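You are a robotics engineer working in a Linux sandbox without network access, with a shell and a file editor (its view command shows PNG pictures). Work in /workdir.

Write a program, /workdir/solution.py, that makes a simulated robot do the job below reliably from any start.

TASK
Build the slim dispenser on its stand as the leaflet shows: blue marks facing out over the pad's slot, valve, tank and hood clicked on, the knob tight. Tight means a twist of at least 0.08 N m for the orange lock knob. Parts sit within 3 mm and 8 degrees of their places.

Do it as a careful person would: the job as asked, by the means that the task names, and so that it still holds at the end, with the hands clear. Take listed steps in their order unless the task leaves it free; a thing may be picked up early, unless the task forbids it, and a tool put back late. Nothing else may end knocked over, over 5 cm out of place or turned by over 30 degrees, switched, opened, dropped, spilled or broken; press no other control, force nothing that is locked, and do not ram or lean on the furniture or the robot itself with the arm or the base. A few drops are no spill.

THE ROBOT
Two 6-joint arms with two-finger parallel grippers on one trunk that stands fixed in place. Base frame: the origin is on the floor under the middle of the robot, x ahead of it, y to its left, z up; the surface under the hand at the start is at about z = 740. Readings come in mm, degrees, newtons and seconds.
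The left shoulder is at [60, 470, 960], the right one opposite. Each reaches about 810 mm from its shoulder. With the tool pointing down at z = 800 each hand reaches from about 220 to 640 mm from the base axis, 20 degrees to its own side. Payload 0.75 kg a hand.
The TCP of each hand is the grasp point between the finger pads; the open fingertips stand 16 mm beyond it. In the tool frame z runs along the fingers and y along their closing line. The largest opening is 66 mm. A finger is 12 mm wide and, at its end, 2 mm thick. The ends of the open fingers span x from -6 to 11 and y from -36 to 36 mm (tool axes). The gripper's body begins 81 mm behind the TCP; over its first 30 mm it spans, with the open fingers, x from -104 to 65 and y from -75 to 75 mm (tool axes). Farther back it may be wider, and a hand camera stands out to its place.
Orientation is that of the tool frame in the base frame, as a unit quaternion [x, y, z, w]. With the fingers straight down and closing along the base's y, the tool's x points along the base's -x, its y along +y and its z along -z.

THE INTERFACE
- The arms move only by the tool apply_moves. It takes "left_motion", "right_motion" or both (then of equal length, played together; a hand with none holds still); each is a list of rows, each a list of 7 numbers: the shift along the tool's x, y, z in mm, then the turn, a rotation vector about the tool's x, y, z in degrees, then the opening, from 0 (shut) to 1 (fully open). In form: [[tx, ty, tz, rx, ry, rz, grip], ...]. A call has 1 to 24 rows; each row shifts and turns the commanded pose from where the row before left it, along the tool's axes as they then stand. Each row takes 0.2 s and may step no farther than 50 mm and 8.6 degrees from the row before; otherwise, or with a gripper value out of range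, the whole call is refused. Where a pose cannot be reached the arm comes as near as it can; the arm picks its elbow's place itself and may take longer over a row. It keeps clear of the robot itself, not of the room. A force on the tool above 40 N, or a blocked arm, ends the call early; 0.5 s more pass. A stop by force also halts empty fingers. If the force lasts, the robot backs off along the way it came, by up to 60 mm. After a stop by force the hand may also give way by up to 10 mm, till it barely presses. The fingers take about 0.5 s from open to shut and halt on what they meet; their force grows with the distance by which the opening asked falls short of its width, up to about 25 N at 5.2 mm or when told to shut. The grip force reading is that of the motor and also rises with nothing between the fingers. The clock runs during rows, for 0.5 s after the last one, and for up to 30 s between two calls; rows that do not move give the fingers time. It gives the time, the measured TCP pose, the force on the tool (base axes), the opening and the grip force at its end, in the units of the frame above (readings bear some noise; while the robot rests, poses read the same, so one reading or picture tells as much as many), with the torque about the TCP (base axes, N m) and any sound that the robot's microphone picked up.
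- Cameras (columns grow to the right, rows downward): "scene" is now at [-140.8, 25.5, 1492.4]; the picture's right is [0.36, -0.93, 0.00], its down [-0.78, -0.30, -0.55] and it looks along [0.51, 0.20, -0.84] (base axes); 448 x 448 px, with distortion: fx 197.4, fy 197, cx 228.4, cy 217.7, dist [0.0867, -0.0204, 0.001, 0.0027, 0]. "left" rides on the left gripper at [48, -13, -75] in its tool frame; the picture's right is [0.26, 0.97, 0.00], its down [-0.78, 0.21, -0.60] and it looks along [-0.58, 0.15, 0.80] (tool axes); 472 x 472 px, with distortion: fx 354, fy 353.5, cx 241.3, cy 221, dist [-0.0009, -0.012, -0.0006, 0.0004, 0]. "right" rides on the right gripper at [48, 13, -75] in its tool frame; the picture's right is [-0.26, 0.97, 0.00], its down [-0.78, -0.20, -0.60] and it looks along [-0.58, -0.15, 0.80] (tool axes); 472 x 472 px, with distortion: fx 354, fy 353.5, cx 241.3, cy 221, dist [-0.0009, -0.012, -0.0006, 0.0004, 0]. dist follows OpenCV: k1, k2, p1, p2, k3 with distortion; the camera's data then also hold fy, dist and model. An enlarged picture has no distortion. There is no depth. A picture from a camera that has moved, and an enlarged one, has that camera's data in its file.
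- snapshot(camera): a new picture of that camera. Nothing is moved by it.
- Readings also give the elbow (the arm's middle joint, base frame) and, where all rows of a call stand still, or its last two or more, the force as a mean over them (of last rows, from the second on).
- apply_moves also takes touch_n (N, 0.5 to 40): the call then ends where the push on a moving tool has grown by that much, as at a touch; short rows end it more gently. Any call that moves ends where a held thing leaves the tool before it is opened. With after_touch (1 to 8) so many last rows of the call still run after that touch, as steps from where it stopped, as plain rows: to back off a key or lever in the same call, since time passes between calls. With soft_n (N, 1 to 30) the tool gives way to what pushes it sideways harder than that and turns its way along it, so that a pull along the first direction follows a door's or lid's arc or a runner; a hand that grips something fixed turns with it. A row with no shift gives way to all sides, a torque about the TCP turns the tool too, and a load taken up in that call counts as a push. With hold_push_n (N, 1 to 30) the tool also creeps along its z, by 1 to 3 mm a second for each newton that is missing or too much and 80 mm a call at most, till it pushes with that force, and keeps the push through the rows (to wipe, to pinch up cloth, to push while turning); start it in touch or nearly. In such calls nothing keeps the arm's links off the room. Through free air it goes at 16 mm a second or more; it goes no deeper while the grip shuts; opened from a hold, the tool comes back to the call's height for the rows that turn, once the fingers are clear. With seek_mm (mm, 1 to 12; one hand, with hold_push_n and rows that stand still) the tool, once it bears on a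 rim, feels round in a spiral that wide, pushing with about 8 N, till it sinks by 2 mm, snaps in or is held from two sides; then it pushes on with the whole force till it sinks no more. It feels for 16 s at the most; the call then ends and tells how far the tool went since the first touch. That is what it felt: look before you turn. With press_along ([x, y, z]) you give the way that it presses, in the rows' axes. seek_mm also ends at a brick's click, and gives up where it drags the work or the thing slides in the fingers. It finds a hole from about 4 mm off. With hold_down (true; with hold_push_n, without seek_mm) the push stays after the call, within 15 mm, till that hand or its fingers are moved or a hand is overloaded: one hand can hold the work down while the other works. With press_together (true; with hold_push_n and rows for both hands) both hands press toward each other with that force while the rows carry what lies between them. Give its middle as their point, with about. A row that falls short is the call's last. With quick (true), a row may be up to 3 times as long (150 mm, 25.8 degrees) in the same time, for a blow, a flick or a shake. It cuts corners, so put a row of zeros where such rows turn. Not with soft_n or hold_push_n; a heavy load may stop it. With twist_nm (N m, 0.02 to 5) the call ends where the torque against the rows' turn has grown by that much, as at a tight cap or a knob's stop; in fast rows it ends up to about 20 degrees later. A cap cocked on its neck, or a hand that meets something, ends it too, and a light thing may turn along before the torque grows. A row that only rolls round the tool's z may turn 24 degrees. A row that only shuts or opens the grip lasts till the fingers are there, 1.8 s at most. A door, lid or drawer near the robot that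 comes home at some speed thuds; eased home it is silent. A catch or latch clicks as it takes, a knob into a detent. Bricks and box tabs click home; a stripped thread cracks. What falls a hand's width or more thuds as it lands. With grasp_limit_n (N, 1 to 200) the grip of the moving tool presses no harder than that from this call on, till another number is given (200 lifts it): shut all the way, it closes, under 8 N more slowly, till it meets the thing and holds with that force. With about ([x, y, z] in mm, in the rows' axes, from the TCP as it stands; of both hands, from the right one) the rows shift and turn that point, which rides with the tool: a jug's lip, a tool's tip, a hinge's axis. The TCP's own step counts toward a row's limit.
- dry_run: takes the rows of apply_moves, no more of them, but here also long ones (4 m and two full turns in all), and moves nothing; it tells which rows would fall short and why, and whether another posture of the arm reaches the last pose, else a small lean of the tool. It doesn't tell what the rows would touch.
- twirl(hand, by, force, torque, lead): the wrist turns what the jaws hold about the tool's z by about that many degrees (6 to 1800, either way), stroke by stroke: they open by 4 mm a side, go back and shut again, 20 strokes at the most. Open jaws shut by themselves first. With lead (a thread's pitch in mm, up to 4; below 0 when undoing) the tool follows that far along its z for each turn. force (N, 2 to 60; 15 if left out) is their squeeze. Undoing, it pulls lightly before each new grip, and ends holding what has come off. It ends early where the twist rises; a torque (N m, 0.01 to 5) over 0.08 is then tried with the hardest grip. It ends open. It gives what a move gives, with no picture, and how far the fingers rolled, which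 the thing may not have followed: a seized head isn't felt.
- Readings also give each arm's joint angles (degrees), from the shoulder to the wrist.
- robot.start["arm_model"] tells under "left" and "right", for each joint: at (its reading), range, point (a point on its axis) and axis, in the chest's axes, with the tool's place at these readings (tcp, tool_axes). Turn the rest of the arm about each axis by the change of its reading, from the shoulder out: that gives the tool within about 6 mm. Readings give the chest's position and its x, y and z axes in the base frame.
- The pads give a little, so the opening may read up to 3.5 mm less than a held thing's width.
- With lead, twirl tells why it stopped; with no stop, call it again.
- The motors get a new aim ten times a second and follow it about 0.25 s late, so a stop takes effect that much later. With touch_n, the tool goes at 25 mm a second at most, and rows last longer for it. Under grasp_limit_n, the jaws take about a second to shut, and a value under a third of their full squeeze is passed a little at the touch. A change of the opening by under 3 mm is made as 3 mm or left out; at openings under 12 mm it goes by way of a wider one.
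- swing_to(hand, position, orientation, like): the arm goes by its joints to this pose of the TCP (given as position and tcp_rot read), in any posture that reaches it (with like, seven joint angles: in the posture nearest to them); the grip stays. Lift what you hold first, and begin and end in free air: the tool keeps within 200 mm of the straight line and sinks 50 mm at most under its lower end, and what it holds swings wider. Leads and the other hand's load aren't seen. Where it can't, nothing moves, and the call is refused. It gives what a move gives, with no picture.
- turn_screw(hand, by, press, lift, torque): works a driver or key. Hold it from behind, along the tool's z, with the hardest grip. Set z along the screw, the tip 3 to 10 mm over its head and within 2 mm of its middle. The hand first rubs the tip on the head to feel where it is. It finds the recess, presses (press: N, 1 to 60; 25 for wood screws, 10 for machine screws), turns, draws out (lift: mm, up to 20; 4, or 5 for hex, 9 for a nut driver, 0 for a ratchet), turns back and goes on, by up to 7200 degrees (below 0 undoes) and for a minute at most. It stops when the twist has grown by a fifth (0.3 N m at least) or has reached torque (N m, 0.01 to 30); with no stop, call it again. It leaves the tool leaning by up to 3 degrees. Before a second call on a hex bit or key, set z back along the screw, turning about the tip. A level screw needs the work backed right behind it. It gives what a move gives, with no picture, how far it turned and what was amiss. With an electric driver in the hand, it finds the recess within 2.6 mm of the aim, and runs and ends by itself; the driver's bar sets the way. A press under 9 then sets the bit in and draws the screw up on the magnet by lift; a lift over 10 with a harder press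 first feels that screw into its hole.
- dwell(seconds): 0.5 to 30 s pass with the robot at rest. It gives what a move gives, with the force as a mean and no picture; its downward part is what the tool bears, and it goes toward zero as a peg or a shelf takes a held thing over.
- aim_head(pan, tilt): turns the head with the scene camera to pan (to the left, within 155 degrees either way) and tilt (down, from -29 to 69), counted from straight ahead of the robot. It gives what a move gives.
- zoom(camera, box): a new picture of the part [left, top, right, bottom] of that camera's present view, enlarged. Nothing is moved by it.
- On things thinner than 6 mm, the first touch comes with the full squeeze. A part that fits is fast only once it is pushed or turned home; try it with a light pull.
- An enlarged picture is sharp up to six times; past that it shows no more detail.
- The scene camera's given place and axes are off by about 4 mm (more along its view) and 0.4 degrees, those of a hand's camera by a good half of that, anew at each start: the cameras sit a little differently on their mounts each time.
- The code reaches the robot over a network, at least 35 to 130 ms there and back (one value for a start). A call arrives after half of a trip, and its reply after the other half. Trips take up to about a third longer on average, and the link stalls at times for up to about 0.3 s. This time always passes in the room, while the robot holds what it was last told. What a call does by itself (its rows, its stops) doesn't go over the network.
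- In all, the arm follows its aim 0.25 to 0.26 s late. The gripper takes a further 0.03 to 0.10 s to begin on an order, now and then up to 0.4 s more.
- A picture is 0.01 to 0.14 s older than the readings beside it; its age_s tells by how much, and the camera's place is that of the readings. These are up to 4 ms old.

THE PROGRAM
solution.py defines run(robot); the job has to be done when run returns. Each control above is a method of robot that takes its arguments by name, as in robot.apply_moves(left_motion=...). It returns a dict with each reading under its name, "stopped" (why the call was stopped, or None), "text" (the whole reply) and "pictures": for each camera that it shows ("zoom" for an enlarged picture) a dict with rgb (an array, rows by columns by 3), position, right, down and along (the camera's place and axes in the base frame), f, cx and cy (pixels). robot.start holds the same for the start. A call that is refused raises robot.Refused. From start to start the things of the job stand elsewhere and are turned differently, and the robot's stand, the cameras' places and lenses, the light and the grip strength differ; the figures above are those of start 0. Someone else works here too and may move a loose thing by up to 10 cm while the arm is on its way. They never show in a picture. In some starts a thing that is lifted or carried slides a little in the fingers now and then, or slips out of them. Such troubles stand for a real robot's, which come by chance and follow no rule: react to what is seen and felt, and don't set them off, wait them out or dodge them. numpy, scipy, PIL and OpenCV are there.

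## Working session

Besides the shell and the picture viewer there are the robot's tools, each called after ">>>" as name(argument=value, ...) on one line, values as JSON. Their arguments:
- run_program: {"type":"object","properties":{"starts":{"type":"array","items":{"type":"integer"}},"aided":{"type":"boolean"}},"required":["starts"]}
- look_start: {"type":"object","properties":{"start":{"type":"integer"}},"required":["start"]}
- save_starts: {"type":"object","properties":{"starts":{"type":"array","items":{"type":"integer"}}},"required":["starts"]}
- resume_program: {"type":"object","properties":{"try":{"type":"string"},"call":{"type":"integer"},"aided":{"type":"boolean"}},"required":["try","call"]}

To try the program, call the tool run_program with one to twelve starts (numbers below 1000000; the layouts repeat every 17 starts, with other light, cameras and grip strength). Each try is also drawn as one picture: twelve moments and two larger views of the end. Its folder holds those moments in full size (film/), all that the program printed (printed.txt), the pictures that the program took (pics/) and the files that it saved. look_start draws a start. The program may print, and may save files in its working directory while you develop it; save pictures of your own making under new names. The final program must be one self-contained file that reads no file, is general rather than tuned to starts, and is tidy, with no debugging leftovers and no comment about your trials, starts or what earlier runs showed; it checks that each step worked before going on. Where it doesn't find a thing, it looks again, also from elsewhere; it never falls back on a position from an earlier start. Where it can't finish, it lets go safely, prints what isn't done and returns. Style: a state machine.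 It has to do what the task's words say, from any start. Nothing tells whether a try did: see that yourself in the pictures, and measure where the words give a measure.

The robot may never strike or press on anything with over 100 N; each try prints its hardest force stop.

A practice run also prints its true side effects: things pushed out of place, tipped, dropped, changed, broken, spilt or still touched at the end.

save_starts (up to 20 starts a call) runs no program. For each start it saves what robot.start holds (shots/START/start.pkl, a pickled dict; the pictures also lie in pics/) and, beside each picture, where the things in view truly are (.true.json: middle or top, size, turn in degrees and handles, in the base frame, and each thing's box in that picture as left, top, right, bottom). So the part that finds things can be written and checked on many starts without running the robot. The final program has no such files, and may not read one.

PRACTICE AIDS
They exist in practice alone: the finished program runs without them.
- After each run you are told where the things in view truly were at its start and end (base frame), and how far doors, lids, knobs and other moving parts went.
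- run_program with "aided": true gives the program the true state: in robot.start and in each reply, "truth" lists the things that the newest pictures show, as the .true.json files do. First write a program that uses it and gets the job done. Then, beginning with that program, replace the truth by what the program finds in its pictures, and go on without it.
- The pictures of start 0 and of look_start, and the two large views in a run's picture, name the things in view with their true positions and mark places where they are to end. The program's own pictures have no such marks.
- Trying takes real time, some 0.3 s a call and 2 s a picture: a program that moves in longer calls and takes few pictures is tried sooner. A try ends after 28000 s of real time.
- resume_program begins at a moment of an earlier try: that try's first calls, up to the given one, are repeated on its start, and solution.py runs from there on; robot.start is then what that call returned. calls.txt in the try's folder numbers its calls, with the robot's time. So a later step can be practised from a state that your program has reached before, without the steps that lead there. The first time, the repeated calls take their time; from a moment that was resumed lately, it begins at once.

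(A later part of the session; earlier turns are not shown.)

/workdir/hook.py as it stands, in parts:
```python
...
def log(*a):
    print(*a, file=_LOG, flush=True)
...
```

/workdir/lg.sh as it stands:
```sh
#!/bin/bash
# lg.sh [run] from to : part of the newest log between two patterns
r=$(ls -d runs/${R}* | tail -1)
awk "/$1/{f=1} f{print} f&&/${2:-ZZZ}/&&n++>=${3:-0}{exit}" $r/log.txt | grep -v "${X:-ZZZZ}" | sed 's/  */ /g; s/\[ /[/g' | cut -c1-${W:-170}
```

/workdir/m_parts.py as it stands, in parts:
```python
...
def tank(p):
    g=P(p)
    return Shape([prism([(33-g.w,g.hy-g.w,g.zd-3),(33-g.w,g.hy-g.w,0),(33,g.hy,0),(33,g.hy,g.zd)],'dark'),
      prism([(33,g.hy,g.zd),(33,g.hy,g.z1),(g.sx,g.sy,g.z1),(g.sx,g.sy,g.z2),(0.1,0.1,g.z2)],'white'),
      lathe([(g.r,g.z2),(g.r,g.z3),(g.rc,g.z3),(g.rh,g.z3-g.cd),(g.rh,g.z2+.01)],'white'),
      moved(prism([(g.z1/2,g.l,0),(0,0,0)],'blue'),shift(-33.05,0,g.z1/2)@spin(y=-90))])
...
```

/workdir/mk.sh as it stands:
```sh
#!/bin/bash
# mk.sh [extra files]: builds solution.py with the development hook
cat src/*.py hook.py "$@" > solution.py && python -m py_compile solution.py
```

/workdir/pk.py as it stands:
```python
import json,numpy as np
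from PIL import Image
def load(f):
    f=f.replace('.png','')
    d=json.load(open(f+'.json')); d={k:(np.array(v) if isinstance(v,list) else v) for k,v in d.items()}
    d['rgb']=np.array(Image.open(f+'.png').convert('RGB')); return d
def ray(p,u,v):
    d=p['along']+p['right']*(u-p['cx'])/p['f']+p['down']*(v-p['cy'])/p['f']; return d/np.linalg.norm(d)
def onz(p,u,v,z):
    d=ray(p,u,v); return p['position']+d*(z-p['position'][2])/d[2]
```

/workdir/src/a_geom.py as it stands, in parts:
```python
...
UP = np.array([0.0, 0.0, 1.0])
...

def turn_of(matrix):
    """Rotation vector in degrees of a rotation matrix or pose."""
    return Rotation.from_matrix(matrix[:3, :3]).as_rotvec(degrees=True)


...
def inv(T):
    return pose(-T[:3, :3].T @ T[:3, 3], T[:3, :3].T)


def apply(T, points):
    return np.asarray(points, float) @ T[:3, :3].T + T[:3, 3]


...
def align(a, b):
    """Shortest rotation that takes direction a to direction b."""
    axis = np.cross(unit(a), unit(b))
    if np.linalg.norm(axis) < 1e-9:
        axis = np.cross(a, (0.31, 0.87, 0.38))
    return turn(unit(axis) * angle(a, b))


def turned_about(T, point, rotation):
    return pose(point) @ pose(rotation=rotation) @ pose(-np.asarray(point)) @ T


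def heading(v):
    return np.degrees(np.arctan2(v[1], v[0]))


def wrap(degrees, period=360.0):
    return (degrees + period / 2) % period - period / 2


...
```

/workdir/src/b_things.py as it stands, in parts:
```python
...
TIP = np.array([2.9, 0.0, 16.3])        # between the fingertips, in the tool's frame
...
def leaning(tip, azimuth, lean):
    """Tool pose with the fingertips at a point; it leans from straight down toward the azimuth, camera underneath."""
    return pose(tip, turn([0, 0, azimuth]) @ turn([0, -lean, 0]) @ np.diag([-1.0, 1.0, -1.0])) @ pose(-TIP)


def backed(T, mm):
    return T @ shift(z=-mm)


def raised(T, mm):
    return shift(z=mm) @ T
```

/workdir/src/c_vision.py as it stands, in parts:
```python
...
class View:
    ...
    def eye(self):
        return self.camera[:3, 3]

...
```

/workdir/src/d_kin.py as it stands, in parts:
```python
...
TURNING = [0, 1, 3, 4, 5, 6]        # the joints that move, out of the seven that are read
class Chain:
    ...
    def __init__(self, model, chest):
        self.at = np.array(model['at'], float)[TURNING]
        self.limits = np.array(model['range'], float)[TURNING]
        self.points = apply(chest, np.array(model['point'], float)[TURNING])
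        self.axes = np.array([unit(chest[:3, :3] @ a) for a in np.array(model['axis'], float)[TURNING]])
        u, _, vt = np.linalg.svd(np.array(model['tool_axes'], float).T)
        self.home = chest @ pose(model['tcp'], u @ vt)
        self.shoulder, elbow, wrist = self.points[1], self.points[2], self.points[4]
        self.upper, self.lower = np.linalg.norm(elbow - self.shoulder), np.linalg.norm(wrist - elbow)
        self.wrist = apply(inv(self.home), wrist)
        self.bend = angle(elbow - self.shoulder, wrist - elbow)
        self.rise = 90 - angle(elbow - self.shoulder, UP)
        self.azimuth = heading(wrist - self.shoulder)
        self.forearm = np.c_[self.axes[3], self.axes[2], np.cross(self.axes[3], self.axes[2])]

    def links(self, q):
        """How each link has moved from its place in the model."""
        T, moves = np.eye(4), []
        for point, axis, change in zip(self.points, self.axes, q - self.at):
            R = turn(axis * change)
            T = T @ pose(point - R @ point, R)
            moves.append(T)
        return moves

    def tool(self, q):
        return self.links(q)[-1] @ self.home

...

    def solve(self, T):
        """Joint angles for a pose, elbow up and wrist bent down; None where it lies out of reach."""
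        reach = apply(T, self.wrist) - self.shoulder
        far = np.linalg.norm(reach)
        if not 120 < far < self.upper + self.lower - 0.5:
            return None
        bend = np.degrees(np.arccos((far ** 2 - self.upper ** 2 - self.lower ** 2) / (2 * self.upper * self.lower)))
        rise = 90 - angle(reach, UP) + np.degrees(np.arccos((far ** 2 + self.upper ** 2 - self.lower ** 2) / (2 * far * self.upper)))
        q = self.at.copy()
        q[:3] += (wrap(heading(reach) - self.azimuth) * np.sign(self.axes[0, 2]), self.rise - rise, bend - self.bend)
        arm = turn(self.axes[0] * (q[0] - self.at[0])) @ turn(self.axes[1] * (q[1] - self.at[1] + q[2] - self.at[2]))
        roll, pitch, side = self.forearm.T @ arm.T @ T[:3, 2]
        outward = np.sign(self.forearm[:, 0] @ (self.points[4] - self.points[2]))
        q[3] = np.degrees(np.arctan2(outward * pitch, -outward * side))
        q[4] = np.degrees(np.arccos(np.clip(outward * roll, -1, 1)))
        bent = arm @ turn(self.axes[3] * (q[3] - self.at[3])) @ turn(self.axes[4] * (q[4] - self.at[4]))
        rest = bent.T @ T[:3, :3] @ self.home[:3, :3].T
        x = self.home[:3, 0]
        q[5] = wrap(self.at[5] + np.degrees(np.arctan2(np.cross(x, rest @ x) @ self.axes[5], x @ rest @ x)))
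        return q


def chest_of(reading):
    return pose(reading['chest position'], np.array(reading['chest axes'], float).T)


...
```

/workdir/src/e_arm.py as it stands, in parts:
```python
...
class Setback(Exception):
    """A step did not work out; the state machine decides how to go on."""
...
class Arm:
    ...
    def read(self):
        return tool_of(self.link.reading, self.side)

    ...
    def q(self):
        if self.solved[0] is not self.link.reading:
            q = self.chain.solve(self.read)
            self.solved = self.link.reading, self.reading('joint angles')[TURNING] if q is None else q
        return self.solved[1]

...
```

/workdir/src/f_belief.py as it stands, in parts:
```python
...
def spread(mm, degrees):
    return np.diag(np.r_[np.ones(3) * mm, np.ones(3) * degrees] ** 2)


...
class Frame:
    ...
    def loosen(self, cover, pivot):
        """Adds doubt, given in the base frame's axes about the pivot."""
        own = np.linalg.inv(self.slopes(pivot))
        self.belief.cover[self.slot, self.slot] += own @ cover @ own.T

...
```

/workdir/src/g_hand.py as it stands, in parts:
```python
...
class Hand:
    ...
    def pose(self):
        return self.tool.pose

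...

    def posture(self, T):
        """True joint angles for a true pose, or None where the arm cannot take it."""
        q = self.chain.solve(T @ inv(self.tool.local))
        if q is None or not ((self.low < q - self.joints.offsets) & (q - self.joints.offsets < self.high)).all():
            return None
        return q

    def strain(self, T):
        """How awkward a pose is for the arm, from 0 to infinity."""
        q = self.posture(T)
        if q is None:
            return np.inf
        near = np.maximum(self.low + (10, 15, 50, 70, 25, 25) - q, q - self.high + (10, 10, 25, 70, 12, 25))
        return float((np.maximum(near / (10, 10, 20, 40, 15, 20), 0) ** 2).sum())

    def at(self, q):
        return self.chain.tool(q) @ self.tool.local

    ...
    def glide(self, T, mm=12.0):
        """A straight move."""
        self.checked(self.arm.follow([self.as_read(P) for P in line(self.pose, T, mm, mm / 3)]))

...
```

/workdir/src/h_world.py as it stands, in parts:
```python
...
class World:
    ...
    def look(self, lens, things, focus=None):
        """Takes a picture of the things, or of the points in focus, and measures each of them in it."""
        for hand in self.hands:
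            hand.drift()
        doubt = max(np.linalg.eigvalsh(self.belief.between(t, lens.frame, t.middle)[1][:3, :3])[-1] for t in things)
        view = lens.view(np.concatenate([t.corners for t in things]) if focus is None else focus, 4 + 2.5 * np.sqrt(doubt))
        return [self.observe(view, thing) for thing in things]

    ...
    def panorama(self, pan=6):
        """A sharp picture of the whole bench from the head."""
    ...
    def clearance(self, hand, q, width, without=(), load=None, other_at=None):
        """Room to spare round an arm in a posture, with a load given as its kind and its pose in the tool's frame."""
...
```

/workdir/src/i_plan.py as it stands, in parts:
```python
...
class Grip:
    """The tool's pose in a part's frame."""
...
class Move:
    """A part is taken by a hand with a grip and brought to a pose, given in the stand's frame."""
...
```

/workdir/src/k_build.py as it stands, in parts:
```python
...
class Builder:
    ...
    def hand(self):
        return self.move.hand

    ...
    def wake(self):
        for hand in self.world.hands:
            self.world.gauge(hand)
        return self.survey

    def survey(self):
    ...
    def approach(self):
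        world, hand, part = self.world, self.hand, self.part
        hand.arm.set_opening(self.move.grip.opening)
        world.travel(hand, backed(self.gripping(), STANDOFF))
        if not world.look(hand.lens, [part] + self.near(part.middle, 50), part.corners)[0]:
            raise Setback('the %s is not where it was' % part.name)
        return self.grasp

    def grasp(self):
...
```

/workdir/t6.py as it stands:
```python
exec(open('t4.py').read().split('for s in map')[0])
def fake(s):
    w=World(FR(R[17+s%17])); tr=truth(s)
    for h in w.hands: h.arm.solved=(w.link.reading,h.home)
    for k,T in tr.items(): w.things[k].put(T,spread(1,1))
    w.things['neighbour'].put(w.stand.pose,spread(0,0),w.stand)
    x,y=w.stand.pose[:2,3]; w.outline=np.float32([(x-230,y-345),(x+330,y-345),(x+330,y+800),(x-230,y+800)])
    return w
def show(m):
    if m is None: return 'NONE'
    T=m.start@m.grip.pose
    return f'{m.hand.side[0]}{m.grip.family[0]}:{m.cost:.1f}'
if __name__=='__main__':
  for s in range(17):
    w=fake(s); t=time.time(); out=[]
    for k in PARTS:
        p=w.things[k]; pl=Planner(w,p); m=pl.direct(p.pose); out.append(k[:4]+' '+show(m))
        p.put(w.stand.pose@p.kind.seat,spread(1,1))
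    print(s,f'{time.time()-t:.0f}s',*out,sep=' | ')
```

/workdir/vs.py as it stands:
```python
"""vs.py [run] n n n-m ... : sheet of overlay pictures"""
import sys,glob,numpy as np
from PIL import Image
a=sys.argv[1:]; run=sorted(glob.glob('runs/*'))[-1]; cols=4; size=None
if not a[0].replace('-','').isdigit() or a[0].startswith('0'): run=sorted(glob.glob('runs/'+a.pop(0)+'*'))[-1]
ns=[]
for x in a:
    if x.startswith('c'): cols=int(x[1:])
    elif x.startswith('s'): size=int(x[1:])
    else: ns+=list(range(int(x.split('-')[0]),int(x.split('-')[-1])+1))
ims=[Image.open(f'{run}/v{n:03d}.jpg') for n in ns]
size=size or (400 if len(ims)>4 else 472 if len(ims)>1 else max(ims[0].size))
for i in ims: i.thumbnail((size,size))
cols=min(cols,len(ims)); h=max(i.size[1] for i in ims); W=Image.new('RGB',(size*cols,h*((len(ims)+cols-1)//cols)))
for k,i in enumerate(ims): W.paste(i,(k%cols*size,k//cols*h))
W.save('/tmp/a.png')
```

```bash
cd /workdir && ls runs | tail -5; ls pics | head -30; cat t4.py; cat dev.py | head -60; ls runs/017*; ls shots/4 shots/4/pics; cat shots/4/pics/000_scene.true.json | head -c 2500
```

```text
013_start4
014_start4
015_start4
016_start4
017_start4
from surv import *
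import time
class FR:
    def __init__(s,r):
        s.r=r; s.start=r['start']; s.k=0
    def aim_head(s,**k): return s.start
    def snapshot(s,**k): return dict(s.start,pictures=dict(scene=s.r['scene']))
    def zoom(s,**k): s.k+=1; return dict(pictures=dict(zoom=s.r['tiles'][(s.k-1)%6]))
for s in map(int,sys.argv[1:]):
    w=World(FR(R[s])); t=time.time()
    for h in w.hands: h.arm.solved=(w.link.reading,h.home); 
    w.link.call=lambda c,**k: getattr(w.link.robot,c)(**k)
    v=w.panorama(); w.search(v,list(PARTS)); tr=truth(s); out=[]
    off=w.stand.pose[:3,3]-tr['stand'][:3,3]
    for k,T in tr.items():
        th=w.things[k]
        if not th.found: out.append(k+':LOST'); continue
        e=np.linalg.norm(th.middle-apply(T,th.shape.middle)-off); a=angle(th.pose[:3,2],T[:3,2]); y=0 if th.kind.turns is None else wrap(heading(th.pose[:3,0])-heading(T[:3,0]),360/len(th.kind.turns))
        if e>5 or a>6 or abs(y)>5: out.append(f'{k}:{e:.0f},{a:.0f},{y:.0f}')
    print(s,s%17,f'{time.time()-t:.1f}s',off,*out)
"""development helpers: loads all src files into one namespace"""
import glob,json,pickle,sys,os
import numpy as np
from PIL import Image
for _f in sorted(glob.glob('/workdir/src/*.py')): exec(compile(open(_f).read(),_f,'exec'))
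from pk import load
def draw(view,items,scale=1.5,rot=True,gain=1.0,crop=None):
    im=np.clip(255*(view.rgb/255.)**(1/gain),0,255).astype(np.uint8)
    im=cv2.resize(im,None,fx=scale,fy=scale,interpolation=cv2.INTER_CUBIC)
    for k,(shape,T) in enumerate(items):
        t=Trace(view,shape,T,[it for j,it in enumerate(items) if j!=k],4.0)
        for u,v in (t.uv+0.5)*scale-0.5:
            cv2.circle(im,(int(u*16),int(v*16)),10,[(0,255,0),(255,0,255),(0,255,255),(255,255,0)][k%4],-1,cv2.LINE_AA,4)
    return im[::-1,::-1] if rot else im
def sheet(ims,out='/tmp/a.png',cols=3):
    w=max(i.shape[1] for i in ims);h=max(i.shape[0] for i in ims)
    W=np.zeros((h*((len(ims)+cols-1)//cols),w*min(cols,len(ims)),3),np.uint8)
    for k,i in enumerate(ims): W[(k//cols)*h:(k//cols)*h+i.shape[0],(k%cols)*w:(k%cols)*w+i.shape[1]]=i
    Image.fromarray(W).save(out)
def bundle(make,par,free,obs,reaches=(8,5,3,2,2),verbose=True,prior=3.0):
    """obs: list of [view,T]; fits dimensions and poses together"""
    par=dict(par); p0=dict(par)
    for reach in reaches:
        shape=make(par)
        tr=[Trace(v,shape,T,getattr(v,'blockers',()),3.0) for v,T in obs]
        for t in tr: t.search(reach)
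        for it in range(5):
            shape=make(par); n=len(free); N=n+6*len(obs)
            H=np.eye(N)*1e-3; g=np.zeros(N)
            for i,k in enumerate(free): H[i,i]+=1/prior**2; g[i]+=(p0[k]-par[k])/prior**2
            alt=[make({**par,k:par[k]+0.01}) for k in free]; sc=[]
            for j,(t,o) in enumerate(zip(tr,obs)):
                T=o[1]; P0=shape.on_edges(t.edges,t.shares)[0]; P=apply(T,P0)
                e,w=t.errors(P,reach*(0.7 if it<2 else 0.4)); Jp=t.slopes(P,apply(T,shape.middle))
                J=np.zeros((len(P),N)); J[:,n+6*j:n+6*j+6]=Jp
                for i,a in enumerate(alt): J[:,i]=np.einsum('ij,ij->i',Jp[:,:3],(a.on_edges(t.edges,t.shares)[0]-P0)@T[:3,:3].T)/0.01
                H+=J.T@(J*w[:,None])/reach**2*4; g+=J.T@(e*w)/reach**2*4; sc.append(t.errors(P,2.0)[1].mean())
            d=np.linalg.solve(H,g)
            for i,k in enumerate(free): par[k]+=d[i]
            for j,o in enumerate(obs):
                s=d[n+6*j:n+6*j+6]; o[1]=pose(s[:3])@turned_about(o[1],apply(o[1],shape.middle),turn(s[3:]))
    if verbose:
        sd=np.sqrt(np.diag(np.linalg.inv(H)))
        print(' '.join(f'{k}={par[k]:.2f}±{sd[i]:.2f}' for i,k in enumerate(free))); print('scores',np.round(sc,2))
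    return par
np.set_printoptions(suppress=True,precision=2,linewidth=170)
def lastrun(): return sorted(glob.glob('/workdir/runs/*'))[-1]
def recs(run=None): return pickle.load(open((run or lastrun())+'/rec.pkl','rb'))
calls.txt
film
film.png
log.txt
pics
printed.txt
solution.py
v001.jpg
v002.jpg
v003.jpg
v004.jpg
v005.jpg
v006.jpg
v007.jpg
v008.jpg
v009.jpg
v010.jpg
v011.jpg
v012.jpg
v013.jpg
v014.jpg
v015.jpg
v016.jpg
v017.jpg
v018.jpg
v019.jpg
v020.jpg
v021.jpg
v022.jpg
v023.jpg
v024.jpg
v025.jpg
v026.jpg
v027.jpg
v028.jpg
v029.jpg
v030.jpg
v031.jpg
v032.jpg
v033.jpg
v034.jpg
v035.jpg
v036.jpg
v037.jpg
v038.jpg
v039.jpg
v040.jpg
v041.jpg
v042.jpg
v043.jpg
v044.jpg
v045.jpg
v046.jpg
v047.jpg
v048.jpg
v049.jpg
v050.jpg
v051.jpg
v052.jpg
v053.jpg
v054.jpg
v055.jpg
v056.jpg
v057.jpg
v058.jpg
v059.jpg
v060.jpg
v061.jpg
v062.jpg
v063.jpg
v064.jpg
v065.jpg
v066.jpg
v067.jpg
v068.jpg
v069.jpg
v070.jpg
v071.jpg
v072.jpg
v073.jpg
v074.jpg
v075.jpg
shots/4:
pics
start.pkl

shots/4/pics:
000_left.json
000_left.png
000_left.true.json
000_right.json
000_right.png
000_right.true.json
000_scene.json
000_scene.png
000_scene.true.json
{"time_s": 0.0, "things": [{"name": "white nozzle", "centre": [330.0, -211.0, 760.0], "size": [24.0, 24.0, 40.0], "yaw": 49.0, "tilt": 0, "foot_top_z": [740.0, 780.0], "box": [294, 215, 301, 224]}, {"name": "blue pump", "centre": [325.0, -100.0, 784.0], "size": [28.0, 28.0, 36.0], "yaw": -90.0, "tilt": 0, "foot_top_z": [766.0, 802.0], "box": [263, 211, 272, 221]}, {"name": "grey push pad", "centre": [435.0, -55.0, 775.0], "size": [46.0, 14.0, 63.0], "yaw": -90.0, "tilt": 0, "foot_top_z": [744.0, 807.0], "box": [249, 187, 262, 197]}, {"name": "yellow strainer", "centre": [293.0, 27.0, 758.0], "size": [41.0, 41.0, 37.0], "yaw": -18.0, "tilt": 0, "foot_top_z":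 [740.0, 777.0], "box": [227, 218, 238, 230]}, {"name": "red valve", "centre": [325.0, -150.0, 776.0], "size": [22.0, 22.0, 19.0], "yaw": -90.0, "tilt": 0, "foot_top_z": [766.0, 785.0], "box": [278, 215, 284, 222]}, {"name": "dispenser tank body", "centre": [340.0, 264.0, 768.0], "size": [56.0, 66.0, 152.0], "yaw": 67.0, "tilt": 90, "foot_top_z": [740.0, 796.0], "box": [151, 192, 195, 226]}, {"name": "tank hood", "centre": [306.0, 119.0, 757.0], "size": [56.0, 66.0, 34.0], "yaw": 44.0, "tilt": 0, "foot_top_z": [740.0, 774.0], "box": [197, 210, 220, 232]}, {"name": "orange lock knob", "centre": [465.0, 206.0, 747.0], "size": [27.0, 27.0, 14.0], "yaw": -160.0, "tilt": 0, "foot_top_z": [740.0, 754.0], "box": [190, 185, 197, 191]}, {"name": "dispenser leaflet", "centre": [639.0, 90.0, 873.0], "size": [420.0, 193.0, 265.0], "yaw": -90.0, "tilt": 0, "foot_top_z": [740.0, 1005.0], "box": [171, 97, 283, 180]}]}
```

View /workdir/runs/017_start4/film.png

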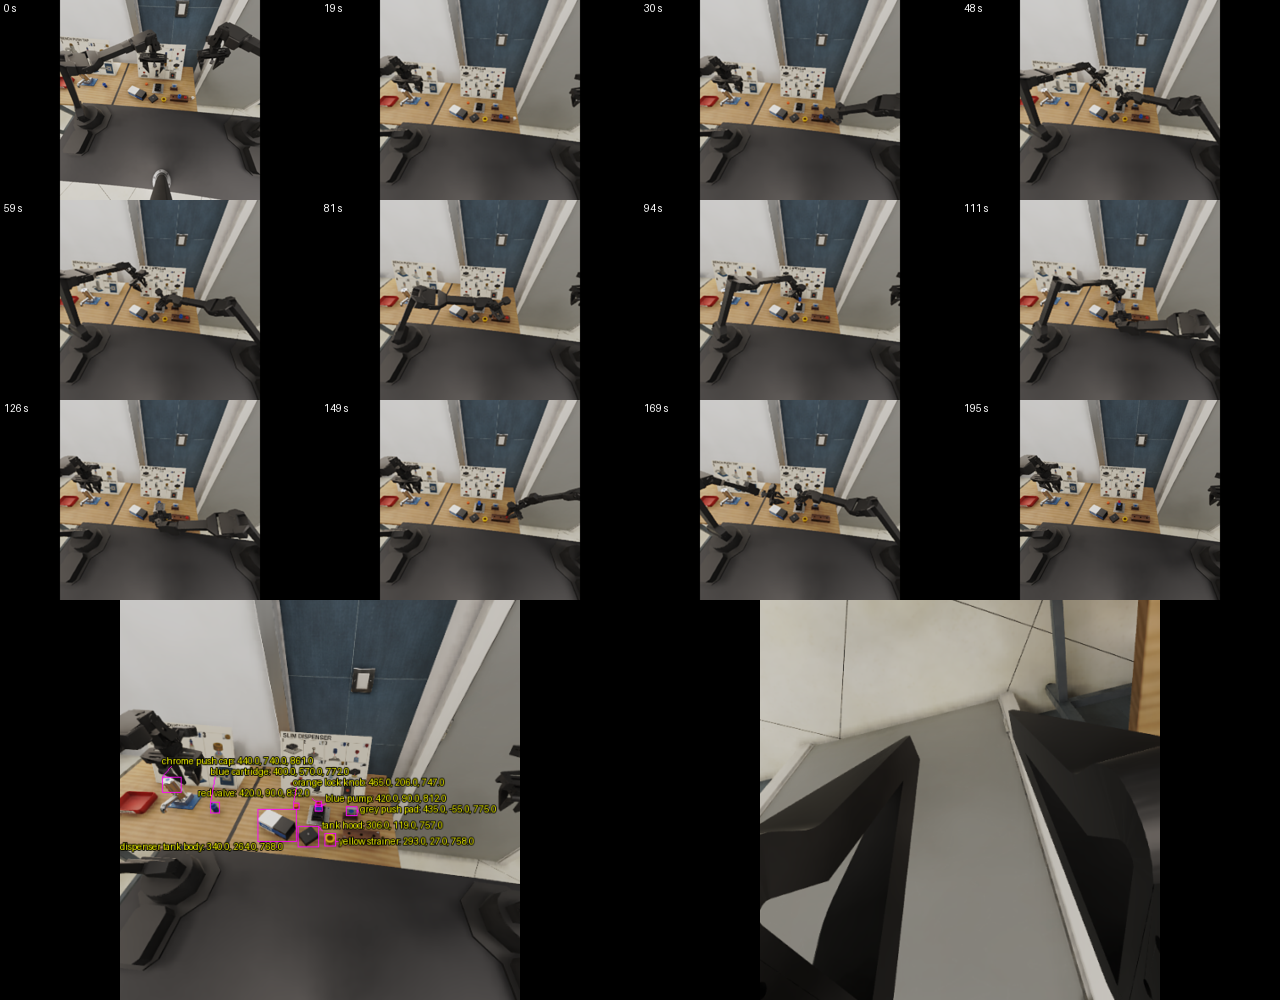

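```bash
cd /workdir && python vs.py 017 5 && cat surv.py | head -40; tail -30 runs/017_start4/calls.txt | cut -c1-150
```

```text
from dev import *
def mosaic(tiles):
    f=np.mean([t['f'] for t in tiles]); lo=np.min([-np.array([t['cx'],t['cy']])/t['f'] for t in tiles],0)*f; hi=np.max([(447-np.array([t['cx'],t['cy']]))/t['f'] for t in tiles],0)*f
    size=tuple((hi-lo).astype(int)); out=np.zeros((size[1],size[0],3),np.uint8)
    for t in tiles:
        s=f/t['f']; M=np.array([[s,0,-s*t['cx']-lo[0]],[0,s,-s*t['cy']-lo[1]]])
        cv2.warpAffine(t['rgb'],M,size,out,cv2.INTER_LINEAR,cv2.BORDER_TRANSPARENT)
    return {**tiles[0],'rgb':out,'f':f,'cx':-lo[0],'cy':-lo[1]}
R={int(r.split('start')[1]):recs(r) for r in glob.glob('runs/00[89]*')+glob.glob('runs/010*')}
if __name__=='__main__':
    sheet([cv2.resize(mosaic(R[s]['tiles'])['rgb'],None,fx=.5,fy=.5,interpolation=cv2.INTER_AREA) for s in (17,18,20,22,24,27,28,32,33)])
NAMES={'white nozzle':'nozzle','blue pump':'pump','grey push pad':'pad','yellow strainer':'strainer','red valve':'valve','dispenser tank body':'tank','tank hood':'hood','orange lock knob':'knob'}
KINDS={**PARTS,**FIXTURES}
LF={0:(639,90,-90),1:(695,61,-88),2:(695,38,-90),3:(720,-10,-83),4:(639,90,-90),5:(700,9,-95),6:(639,90,-90),7:(657,170,-92),8:(628,104,-88),9:(654,-47,-88),10:(621,-13,-90),11:(689,-60,-90),12:(695,79,-89),13:(689,-60,-90),14:(689,40,-90),15:(668,-1,-86),16:(659,33,-98)}
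def truth(s):
    out={}
    for t in R[17+s%17]['truth']:
        k=NAMES.get(t['name'])
        if not k: continue
        x,y,z=t['centre']; K=PARTS[k]
        if k=='tank': T=pose((x,y,740))@spin(z=t['yaw']+90)@K.rests[0]; T=T if T[1,0]*np.cos(np.radians(t['yaw']))-T[0,0]*np.sin(np.radians(t['yaw']))<0 else pose((x,y,740))@spin(z=t['yaw']-90)@K.rests[1]
        elif k=='nozzle' and z<755: T=pose((x,y,740))@spin(z=-150)@K.rests[1]
        else: T=pose((x,y,{'pump':766,'valve':766,'pad':744}.get(k,740)))@spin(z=t['yaw']+90)
        out[k]=T
    P=out['pad'][:3,3]*(1,1,0)+(0,0,740)
    out['holder']=pose(P); out['stand']=pose(P+(-15,145,0)); out['rack']=pose(P+(-110,-45,0))
    x,y,yaw=LF[s%17]; out['leaflet']=pose((x,y,740))@spin(z=yaw+90)
    return out
153 166.3 s zoom
154 167.3 s apply_moves
155 168.3 s apply_moves
156 169.3 s apply_moves
157 170.3 s apply_moves
158 170.5 s zoom
159 170.9 s zoom
160 172.6 s apply_moves
161 172.7 s zoom
162 173.2 s zoom
163 175.1 s apply_moves
164 175.2 s zoom
165 175.5 s zoom
166 177.1 s apply_moves
167 177.2 s zoom
168 177.6 s zoom
169 179.4 s apply_moves
170 180.4 s apply_moves
171 182.2 s apply_moves
172 182.2 s zoom
173 182.6 s zoom
174 188.4 s apply_moves
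175 189.2 s apply_moves
176 194.3 s apply_moves
177 194.3 s zoom
178 194.4 s zoom
179 194.5 s zoom
180 194.6 s zoom
181 194.7 s zoom
182 194.8 s zoom
```

```bash
cd /workdir && cat > x2.py <<'EOF'
def main(b):
    w=b.world; b.wake(); b.survey(); tank=w.things['tank']; hand=w.hands[0]
    opts=[]
    for az,lean in ((90,45),(-90,-45),(90,55),(-90,-55),(90,65),(-90,-65)):
        for s in (1,-1):
            g=Grip(leaning((0,-8*s,142.5+5*abs(np.sin(np.radians(lean)))),az*s,lean),59,0,(lean,az*s))
            T=tank.pose@g.pose
            if T[2,2]<0: opts.append((hand.strain(T)+hand.strain(backed(T,80))+abs(abs(lean)-45)/20,g)); log(az,lean,s,opts[-1][0],T[:3,2])
    g=min(opts,key=lambda o:o[0])[1]
    b.move=Move(0,tank,hand,g,None,False)
    b.approach(); b.grasp()
    for k in range(4):
        hand.glide(raised(hand.pose,30),7); tank.loosen(spread(1,5),apply(hand.pose,TIP)); w.look(hand.lens,[tank]); w.panorama()
    # turn upright
    hand.glide(raised(hand.pose,60),7)
    T=turned_about(hand.pose,apply(hand.pose,TIP),align(tank.pose[:3,2],UP))
    log(hand.strain(T)); hand.glide(T); tank.loosen(spread(1,5),apply(hand.pose,TIP)); w.look(hand.lens,[tank]); w.panorama()
EOF
./mk.sh x2.py
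```

```text
(no output)
```

>>> run_program(starts=[4], aided=true)

```text
start 4: the program ran to its end; ended at 13 s after 18 calls; force stops 0; side effects: none; picture: runs/018_start4/film.png
truly, at the start (base frame, mm): white nozzle middle [330.0, -211.0, 760.0], turned 49.0 degrees; blue pump middle [325.0, -100.0, 784.0], turned -90.0 degrees; grey push pad middle [435.0, -55.0, 775.0], turned -90.0 degrees; yellow strainer middle [293.0, 27.0, 758.0], turned -18.0 degrees; red valve middle [325.0, -150.0, 776.0], turned -90.0 degrees; dispenser tank body middle [340.0, 264.0, 768.0], turned 67.0 degrees; tank hood middle [306.0, 119.0, 757.0], turned 44.0 degrees; orange lock knob middle [465.0, 206.0, 747.0], turned -160.0 degrees; dispenser leaflet middle [639.0, 90.0, 873.0], turned -90.0 degrees
truly, at the end (base frame, mm): white nozzle middle [330.0, -211.0, 760.0], turned 49.0 degrees; blue pump middle [325.0, -100.0, 784.0], turned -90.0 degrees; grey push pad middle [435.0, -55.0, 775.0], turned -90.0 degrees; yellow strainer middle [293.0, 27.0, 758.0], turned -18.0 degrees; red valve middle [325.0, -150.0, 776.0], turned -90.0 degrees; dispenser tank body middle [340.0, 264.0, 768.0], turned 67.0 degrees; tank hood middle [306.0, 119.0, 757.0], turned 44.0 degrees; orange lock knob middle [465.0, 206.0, 747.0], turned -160.0 degrees; blue cartridge middle [400.0, 570.0, 772.0], turned -90.0 degrees; chrome push cap middle [440.0, 740.0, 861.0], turned -90.0 degrees
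EXC TypeError("'NoneType' object is not subscriptable")
```

```bash
cd /workdir && tail -32 runs/018*/log.txt | cut -c1-170
```

```text
SURVEY cpu1
  t8 l14 at[ 291.9  470.6 1050.1] lag[-0.8 -0.3  1.   1.  -0.3 -0.2] F[ 1.5 -0.2  0.8] w60.0  
  t11 r9 at[ 289.8 -469.4 1050.4] lag[ 1.4 -2.4  0.7 -0.6  0.2  0.2] F[1.5 0.9 1. ] w60.2  
      seek stand True (0.75, array([420.1,  90. , 765.7]), array([ 0., -0.,  1.]))
      seek rack True (0.84, array([ 318.5, -101.8,  757.3]), array([0., 0., 1.]))
      seek holder True (0.69, array([429.6, -57.2, 750.4]), array([-0.,  0.,  1.]))
      5 True pad s=0.79 p=1.00 v=0.87 d=[ 0.1  0.5 -0.6 -0.7  0.2 -0.6]  at[429.5 -56.1 775.2]
      5 True pump s=0.71 p=1.00 v=1.00 d=[ 0.1 -0.  -0.  -0.   0.  -0. ]  at[ 319.  -100.7  784.2]
      5 True valve s=0.80 p=0.97 v=1.00 d=[ 0.2 -0.3  0.2  0.  -0.  -0. ]  at[ 318.9 -150.9  775.8]
      seek tank True (0.78, array([336.5, 264.4, 768.1]), array([0.4, 0.9, 0. ]))
      seek hood True (0.89, array([301.8, 118.3, 757. ]), array([0., 0., 1.]))
      seek strainer True (0.89, array([287.9,  26.5, 758.5]), array([0., 0., 1.]))
      seek nozzle True (0.8, array([ 323.9, -213. ,  760. ]), array([ 0., -0.,  1.]))
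      seek knob True (0.79, array([462.4, 204.9, 747. ]), array([-0., -0.,  1.]))
90 45 1 0.0 [-0.3 -0.6 -0.7]
-90 -45 1 0.009025402876343756 [-0.3 -0.6 -0.7]
90 55 1 0.5 [-0.2 -0.5 -0.8]
-90 -55 1 0.5 [-0.2 -0.5 -0.8]
90 65 1 1.0 [-0.2 -0.4 -0.9]
-90 -65 1 1.0 [-0.2 -0.4 -0.9]
Traceback (most recent call last):
  File "solution.py", line 1785, in run
    try: main(b)
         ~~~~^^^
  File "solution.py", line 1799, in main
    b.approach(); b.grasp()
    ~~~~~~~~~~^^
  File "solution.py", line 1777, in g
    log(name.upper(), *((m.part.name, m.hand.side, m.grip.family, round(m.cost, 1), 'seat' if m.seats else f'aside{m.goal[:3,3]}') if m and name == 'approach' else ()), f
                                                                                                                   ~~~~~~^^^^^^
TypeError: 'NoneType' object is not subscriptable
```

```bash
cd /workdir && sed -i 's/Move(0,tank,hand,g,None,False)/Move(0,tank,hand,g,np.eye(4),False)/' x2.py && ./mk.sh x2.py
```

```text
(no output)
```

>>> run_program(starts=[4], aided=true)

```text
start 4: the program ran to its end; ended at 50 s after 71 calls; force stops 0; side effects: sd tank is still touched; picture: runs/019_start4/film.png
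truly, at the start (base frame, mm): white nozzle middle [330.0, -211.0, 760.0], turned 49.0 degrees; blue pump middle [325.0, -100.0, 784.0], turned -90.0 degrees; grey push pad middle [435.0, -55.0, 775.0], turned -90.0 degrees; yellow strainer middle [293.0, 27.0, 758.0], turned -18.0 degrees; red valve middle [325.0, -150.0, 776.0], turned -90.0 degrees; dispenser tank body middle [340.0, 264.0, 768.0], turned 67.0 degrees; tank hood middle [306.0, 119.0, 757.0], turned 44.0 degrees; orange lock knob middle [465.0, 206.0, 747.0], turned -160.0 degrees; dispenser leaflet middle [639.0, 90.0, 873.0], turned -90.0 degrees
truly, at the end (base frame, mm): white nozzle middle [330.0, -211.0, 760.0], turned 49.0 degrees; blue pump middle [325.0, -100.0, 784.0], turned -90.0 degrees; grey push pad middle [435.0, -55.0, 775.0], turned -90.0 degrees; yellow strainer middle [293.0, 27.0, 758.0], turned -18.0 degrees; red valve middle [325.0, -150.0, 776.0], turned -90.0 degrees; dispenser tank body middle [372.0, 336.0, 874.0], turned -113.0 degrees; tank hood middle [306.0, 119.0, 757.0], turned 44.0 degrees; orange lock knob middle [465.0, 206.0, 747.0], turned -160.0 degrees; blue cartridge middle [400.0, 570.0, 772.0], turned -90.0 degrees; dispenser leaflet middle [639.0, 90.0, 873.0], turned -90.0 degrees; chrome push cap middle [440.0, 740.0, 861.0], turned -90.0 degrees
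```

```bash
cd /workdir && ./lg.sh APPROACH ZZZ | head -50
```

```text
APPROACH tank left (45, 90) 0 aside[0. 0. 0.] cpu8
 t21 l1 at[290.4 470.7 1048.9] lag[0.7 -0.4 2.2 1.2 -0.1 0.1] F[-0.1 -0.1 0.6] w66.0 
 t24 l13 at[388.7 384.5 840.5] lag[3.6 6. -2.1 1. -0.1 1.1] F[-1.4 -0.1 0.2] w66.0 
 6 True tank s=0.73 p=0.83 v=0.65 d=[-1.5 1.1 -1.1 -0.7 -0.8 -1.9] at[337.7 263.4 768.1]
GRASP cpu9
 t26 l4 at[382.3 363.6 809.4] lag[-4. 2.5 -4.6 0.6 0.3 -0.3] F[0.7 0.4 0.5] w66.0 
 7 True tank s=0.62 p=0.78 v=0.64 d=[0.5 -0.5 0.5 0. 0. 0.1] at[337.4 262.9 768.1]
 t28 l6 at[376. 349.4 793.9] lag[-4.9 2.7 -4.1 0.7 0.3 -0.3] F[1.1 0.5 1. ] w66.0 
 8 True tank s=0.63 p=0.83 v=0.64 d=[0.3 0. 0.2 -0. 0. 0. ] at[337.4 262.5 768.1]
 t30 l3 at[371.8 341.7 786.8] lag[-4.5 3.3 -4.2 0.6 0.4 -0.4] F[0.6 1.6 1. ] w66.0 
 9 True tank s=0.62 p=0.82 v=0.64 d=[-0.1 -0.1 0.1 0. -0.1 0. ] at[337.4 262.4 768.1]
 t31 l1 at[370.8 341. 784.3] lag[-4. 2.4 -3.9 0.7 0.3 -0.3] F[0. 0.2 0.7] w66.0 
 t32 l1 at[370.1 339.5 783.9] lag[-3.3 3.9 -3.5 1.2 0.5 -0.3] F[0.1 1. 2.9] w58.1 
 10 True tank s=0.62 p=0.70 v=0.62 d=[-0.1 -2.1 0.2 -0.3 -0.1 1.3] at[337.3 260.5 768.3] inhand[1. 0. 0.2] [0.8 -0. -0.4]
 t34 l5 at[370.2 339.4 812.3] lag[-1.8 3.4 3.4 1.2 -0.5 0.1] F[2. -0.2 -3.1] w58.1 
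 11 True tank s=0.65 p=0.72 v=0.61 d=[-0. -0.1 -0.1 -0. -0. 0. ] at[336.7 260.3 796.9] inhand[1. 0.1 0.3] [0.8 -0. -0.4]
 t36 l5 at[371.1 340. 840.4] lag[2.9 2.8 5.5 0.9 -1.1 0.3] F[-0.8 0.2 -3.8] w58.1 
 13 True tank s=0.64 p=0.72 v=0.61 d=[-0. 0. -0.1 0.1 0. -0. ] at[336.8 261.1 824.6] inhand[1. 0. 0.3] [0.8 -0.1 -0.5]
 t39 l5 at[371.4 341. 867.6] lag[3.1 2.4 6.4 0.8 -1.2 -0.2] F[-0.2 0.1 -2.6] w58.1 
 15 True tank s=0.64 p=0.70 v=0.61 d=[0. -0. 0. -0. -0.1 0. ] at[337.1 262. 851.2] inhand[1. 0.1 0.2] [0.9 -0.1 -0.4]
 t41 l5 at[371. 341.3 896.6] lag[3.4 3.2 4.7 1.2 -1.3 0.3] F[-0.7 -0.1 -3. ] w58.1 
 17 True tank s=0.62 p=0.73 v=0.61 d=[-0. -0. -0.2 0.1 0. -0. ] at[336.1 262.4 880.1] inhand[1. 0. 0.3] [0.8 -0.2 -0.4]
 t44 l9 at[369.7 342.5 952.6] lag[3.5 2.4 7.7 0.9 -1.1 0.1] F[0.2 -0.4 -3.4] w58.1 
0.0
 t50 l23 at[365.4 321.5 959.9] lag[2.1 -1.8 0.4 0.9 -0.6 -0. ] F[-1.7 2.1 -1.6] w58.1 
 19 True tank s=0.60 p=0.73 v=0.62 d=[-0.1 0.2 -0. 0.1 0.1 0. ] at[370.3 336.3 873.3] inhand[0.9 0.1 0.4] [0.7 -0.2 -0.3]
```

```bash
cd /workdir
python - <<'EOF'
import re
p='src/a_geom.py'; s=open(p).read()
s=s.replace('''def turn_of(matrix):''','''def turns_about(axis, degrees):
    """Rotation matrices about one axis for an array of angles."""
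    K, a = np.cross(np.eye(3), axis), np.radians(degrees)[..., None, None]
    return np.eye(3) + np.sin(a) * K + (1 - np.cos(a)) * (K @ K)


def turn_of(matrix):''')
s=s.replace("np.degrees(np.arctan2(v[1], v[0]))","np.degrees(np.arctan2(v[..., 1], v[..., 0]))")
open(p,'w').write(s)

p='src/d_kin.py'; s=open(p).read()
a=s.index('    def solve(self, T):'); b=s.index('def chest_of')
s=s[:a]+'''    def solve(self, T):
        """Joint angles for one pose or many, elbow up and wrist bent down; NaN where a pose lies out of reach."""
        R = T[..., :3, :3]
        reach = R @ self.wrist + T[..., :3, 3] - self.shoulder
        far = np.linalg.norm(reach, axis=-1)
        far = np.where((120 < far) & (far < self.upper + self.lower - 0.5), far, np.nan)
        bend = np.degrees(np.arccos((far ** 2 - self.upper ** 2 - self.lower ** 2) / (2 * self.upper * self.lower)))
        rise = np.degrees(np.arcsin(reach[..., 2] / far)
                          + np.arccos((far ** 2 + self.upper ** 2 - self.lower ** 2) / (2 * far * self.upper)))
        waist = wrap(heading(reach) - self.azimuth) * np.sign(self.axes[0, 2])
        shoulder, elbow = self.rise - rise, bend - self.bend
        arm = turns_about(self.axes[0], waist) @ turns_about(self.axes[1], shoulder + elbow)
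        along, out, side = np.moveaxis((R[..., None, :, 2] @ arm @ self.forearm)[..., 0, :] * self.outward, -1, 0)
        roll = np.degrees(np.arctan2(out, -side)) - self.at[3]
        pitch = np.degrees(np.arccos(np.clip(along, -1, 1))) - self.at[4]
        bent = arm @ turns_about(self.axes[3], roll) @ turns_about(self.axes[4], pitch)
        x, turned = self.home[:3, 0], (R[..., None, :, 0] @ bent)[..., 0, :]
        twist = wrap(self.at[5] + np.degrees(np.arctan2(turned @ np.cross(self.axes[5], x), turned @ x))) - self.at[5]
        return self.at + np.stack([waist, shoulder, elbow, roll, pitch, twist], -1)


'''+s[b:]
s=s.replace('''np.cross(self.axes[3], self.axes[2])]
''','''np.cross(self.axes[3], self.axes[2])]
        self.outward = np.sign(self.axes[3] @ (wrist - elbow))
''')
s=s.replace('''        T, moves = np.eye(4), []
        for point, axis, change in zip(self.points, self.axes, q - self.at):''','''        T, moves = np.eye(4), []
        for point, axis, change in zip(self.points, self.axes, q - self.at):''')
open(p,'w').write(s)

p='src/e_arm.py'; s=open(p).read()
s=s.replace("[TURNING] if q is None else q","[TURNING] if np.isnan(q).any() else q")
open(p,'w').write(s)

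p='src/g_hand.py'; s=open(p).read()
a=s.index('    def posture(self, T):'); b=s.index('    def at(self, q):')
s=s[:a]+'''    def posture(self, T):
        """True joint angles for a true pose, or None where the arm cannot take it."""
        q = self.chain.solve(T @ inv(self.tool.local))
        return q if self.allows(q) else None

    def allows(self, q):
        return ((self.low < q - self.joints.offsets) & (q - self.joints.offsets < self.high)).all(-1)

    def strain(self, T):
        """How awkward one pose or many are for the arm, from 0 to infinity."""
        q = self.chain.solve(T @ inv(self.tool.local))
        near = np.maximum(self.low + (10, 15, 50, 70, 25, 25) - q, q - self.high + (10, 10, 25, 70, 12, 25))
        return np.where(self.allows(q), (np.maximum(near / (10, 10, 20, 40, 15, 20), 0) ** 2).sum(-1), np.inf)

'''+s[b:]
s=s.replace('''        if q is None:
            raise Setback('a pose lies out of reach')
        return q - self.joints.offsets''','''        if np.isnan(q).any():
            raise Setback('a pose lies out of reach')
        return q - self.joints.offsets''')
open(p,'w').write(s)
EOF
cat > t8.py <<'EOF'
exec(open('t6.py').read().split("if __name__")[0])
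w=fake(4); h=w.hands[0]; rng=np.random.default_rng(0)
for h in w.hands:
    Q=h.low+(h.high-h.low)*rng.random((2000,6)); Q[:,0]*=.4; T=np.array([h.chain.tool(q) for q in Q])
    t=time.time(); S=h.chain.solve(T); print(time.time()-t, np.nanpercentile(np.abs(S-Q).max(1),[50,70,90]), np.isnan(S).any(1).mean())
    t=time.time(); [h.strain(x) for x in T[:200]]; print((time.time()-t)/200, h.low,h.high,h.home)
t=time.time(); [w.clearance(h,h.home,60) for i in range(100)]; print((time.time()-t)/100)
EOF
python t8.py
```

```text
0.0028078556060791016 [  0.05   0.2  214.26] 0.0335
0.0001952958106994629 [-170.  -99.   20. -170.   14. -170.] [170.  65. 173. 170. 121. 170.] [  0.01 -23.87 115.29   0.    88.58  -0.06]
0.002062559127807617 [  0.05   0.14 206.9 ] 0.0255
0.00017873406410217284 [-170.  -99.   20. -170.   14. -170.] [170.  65. 173. 170. 121. 170.] [ -0.   -23.87 115.29  -0.    88.59  -0.03]
0.0008974528312683106
```

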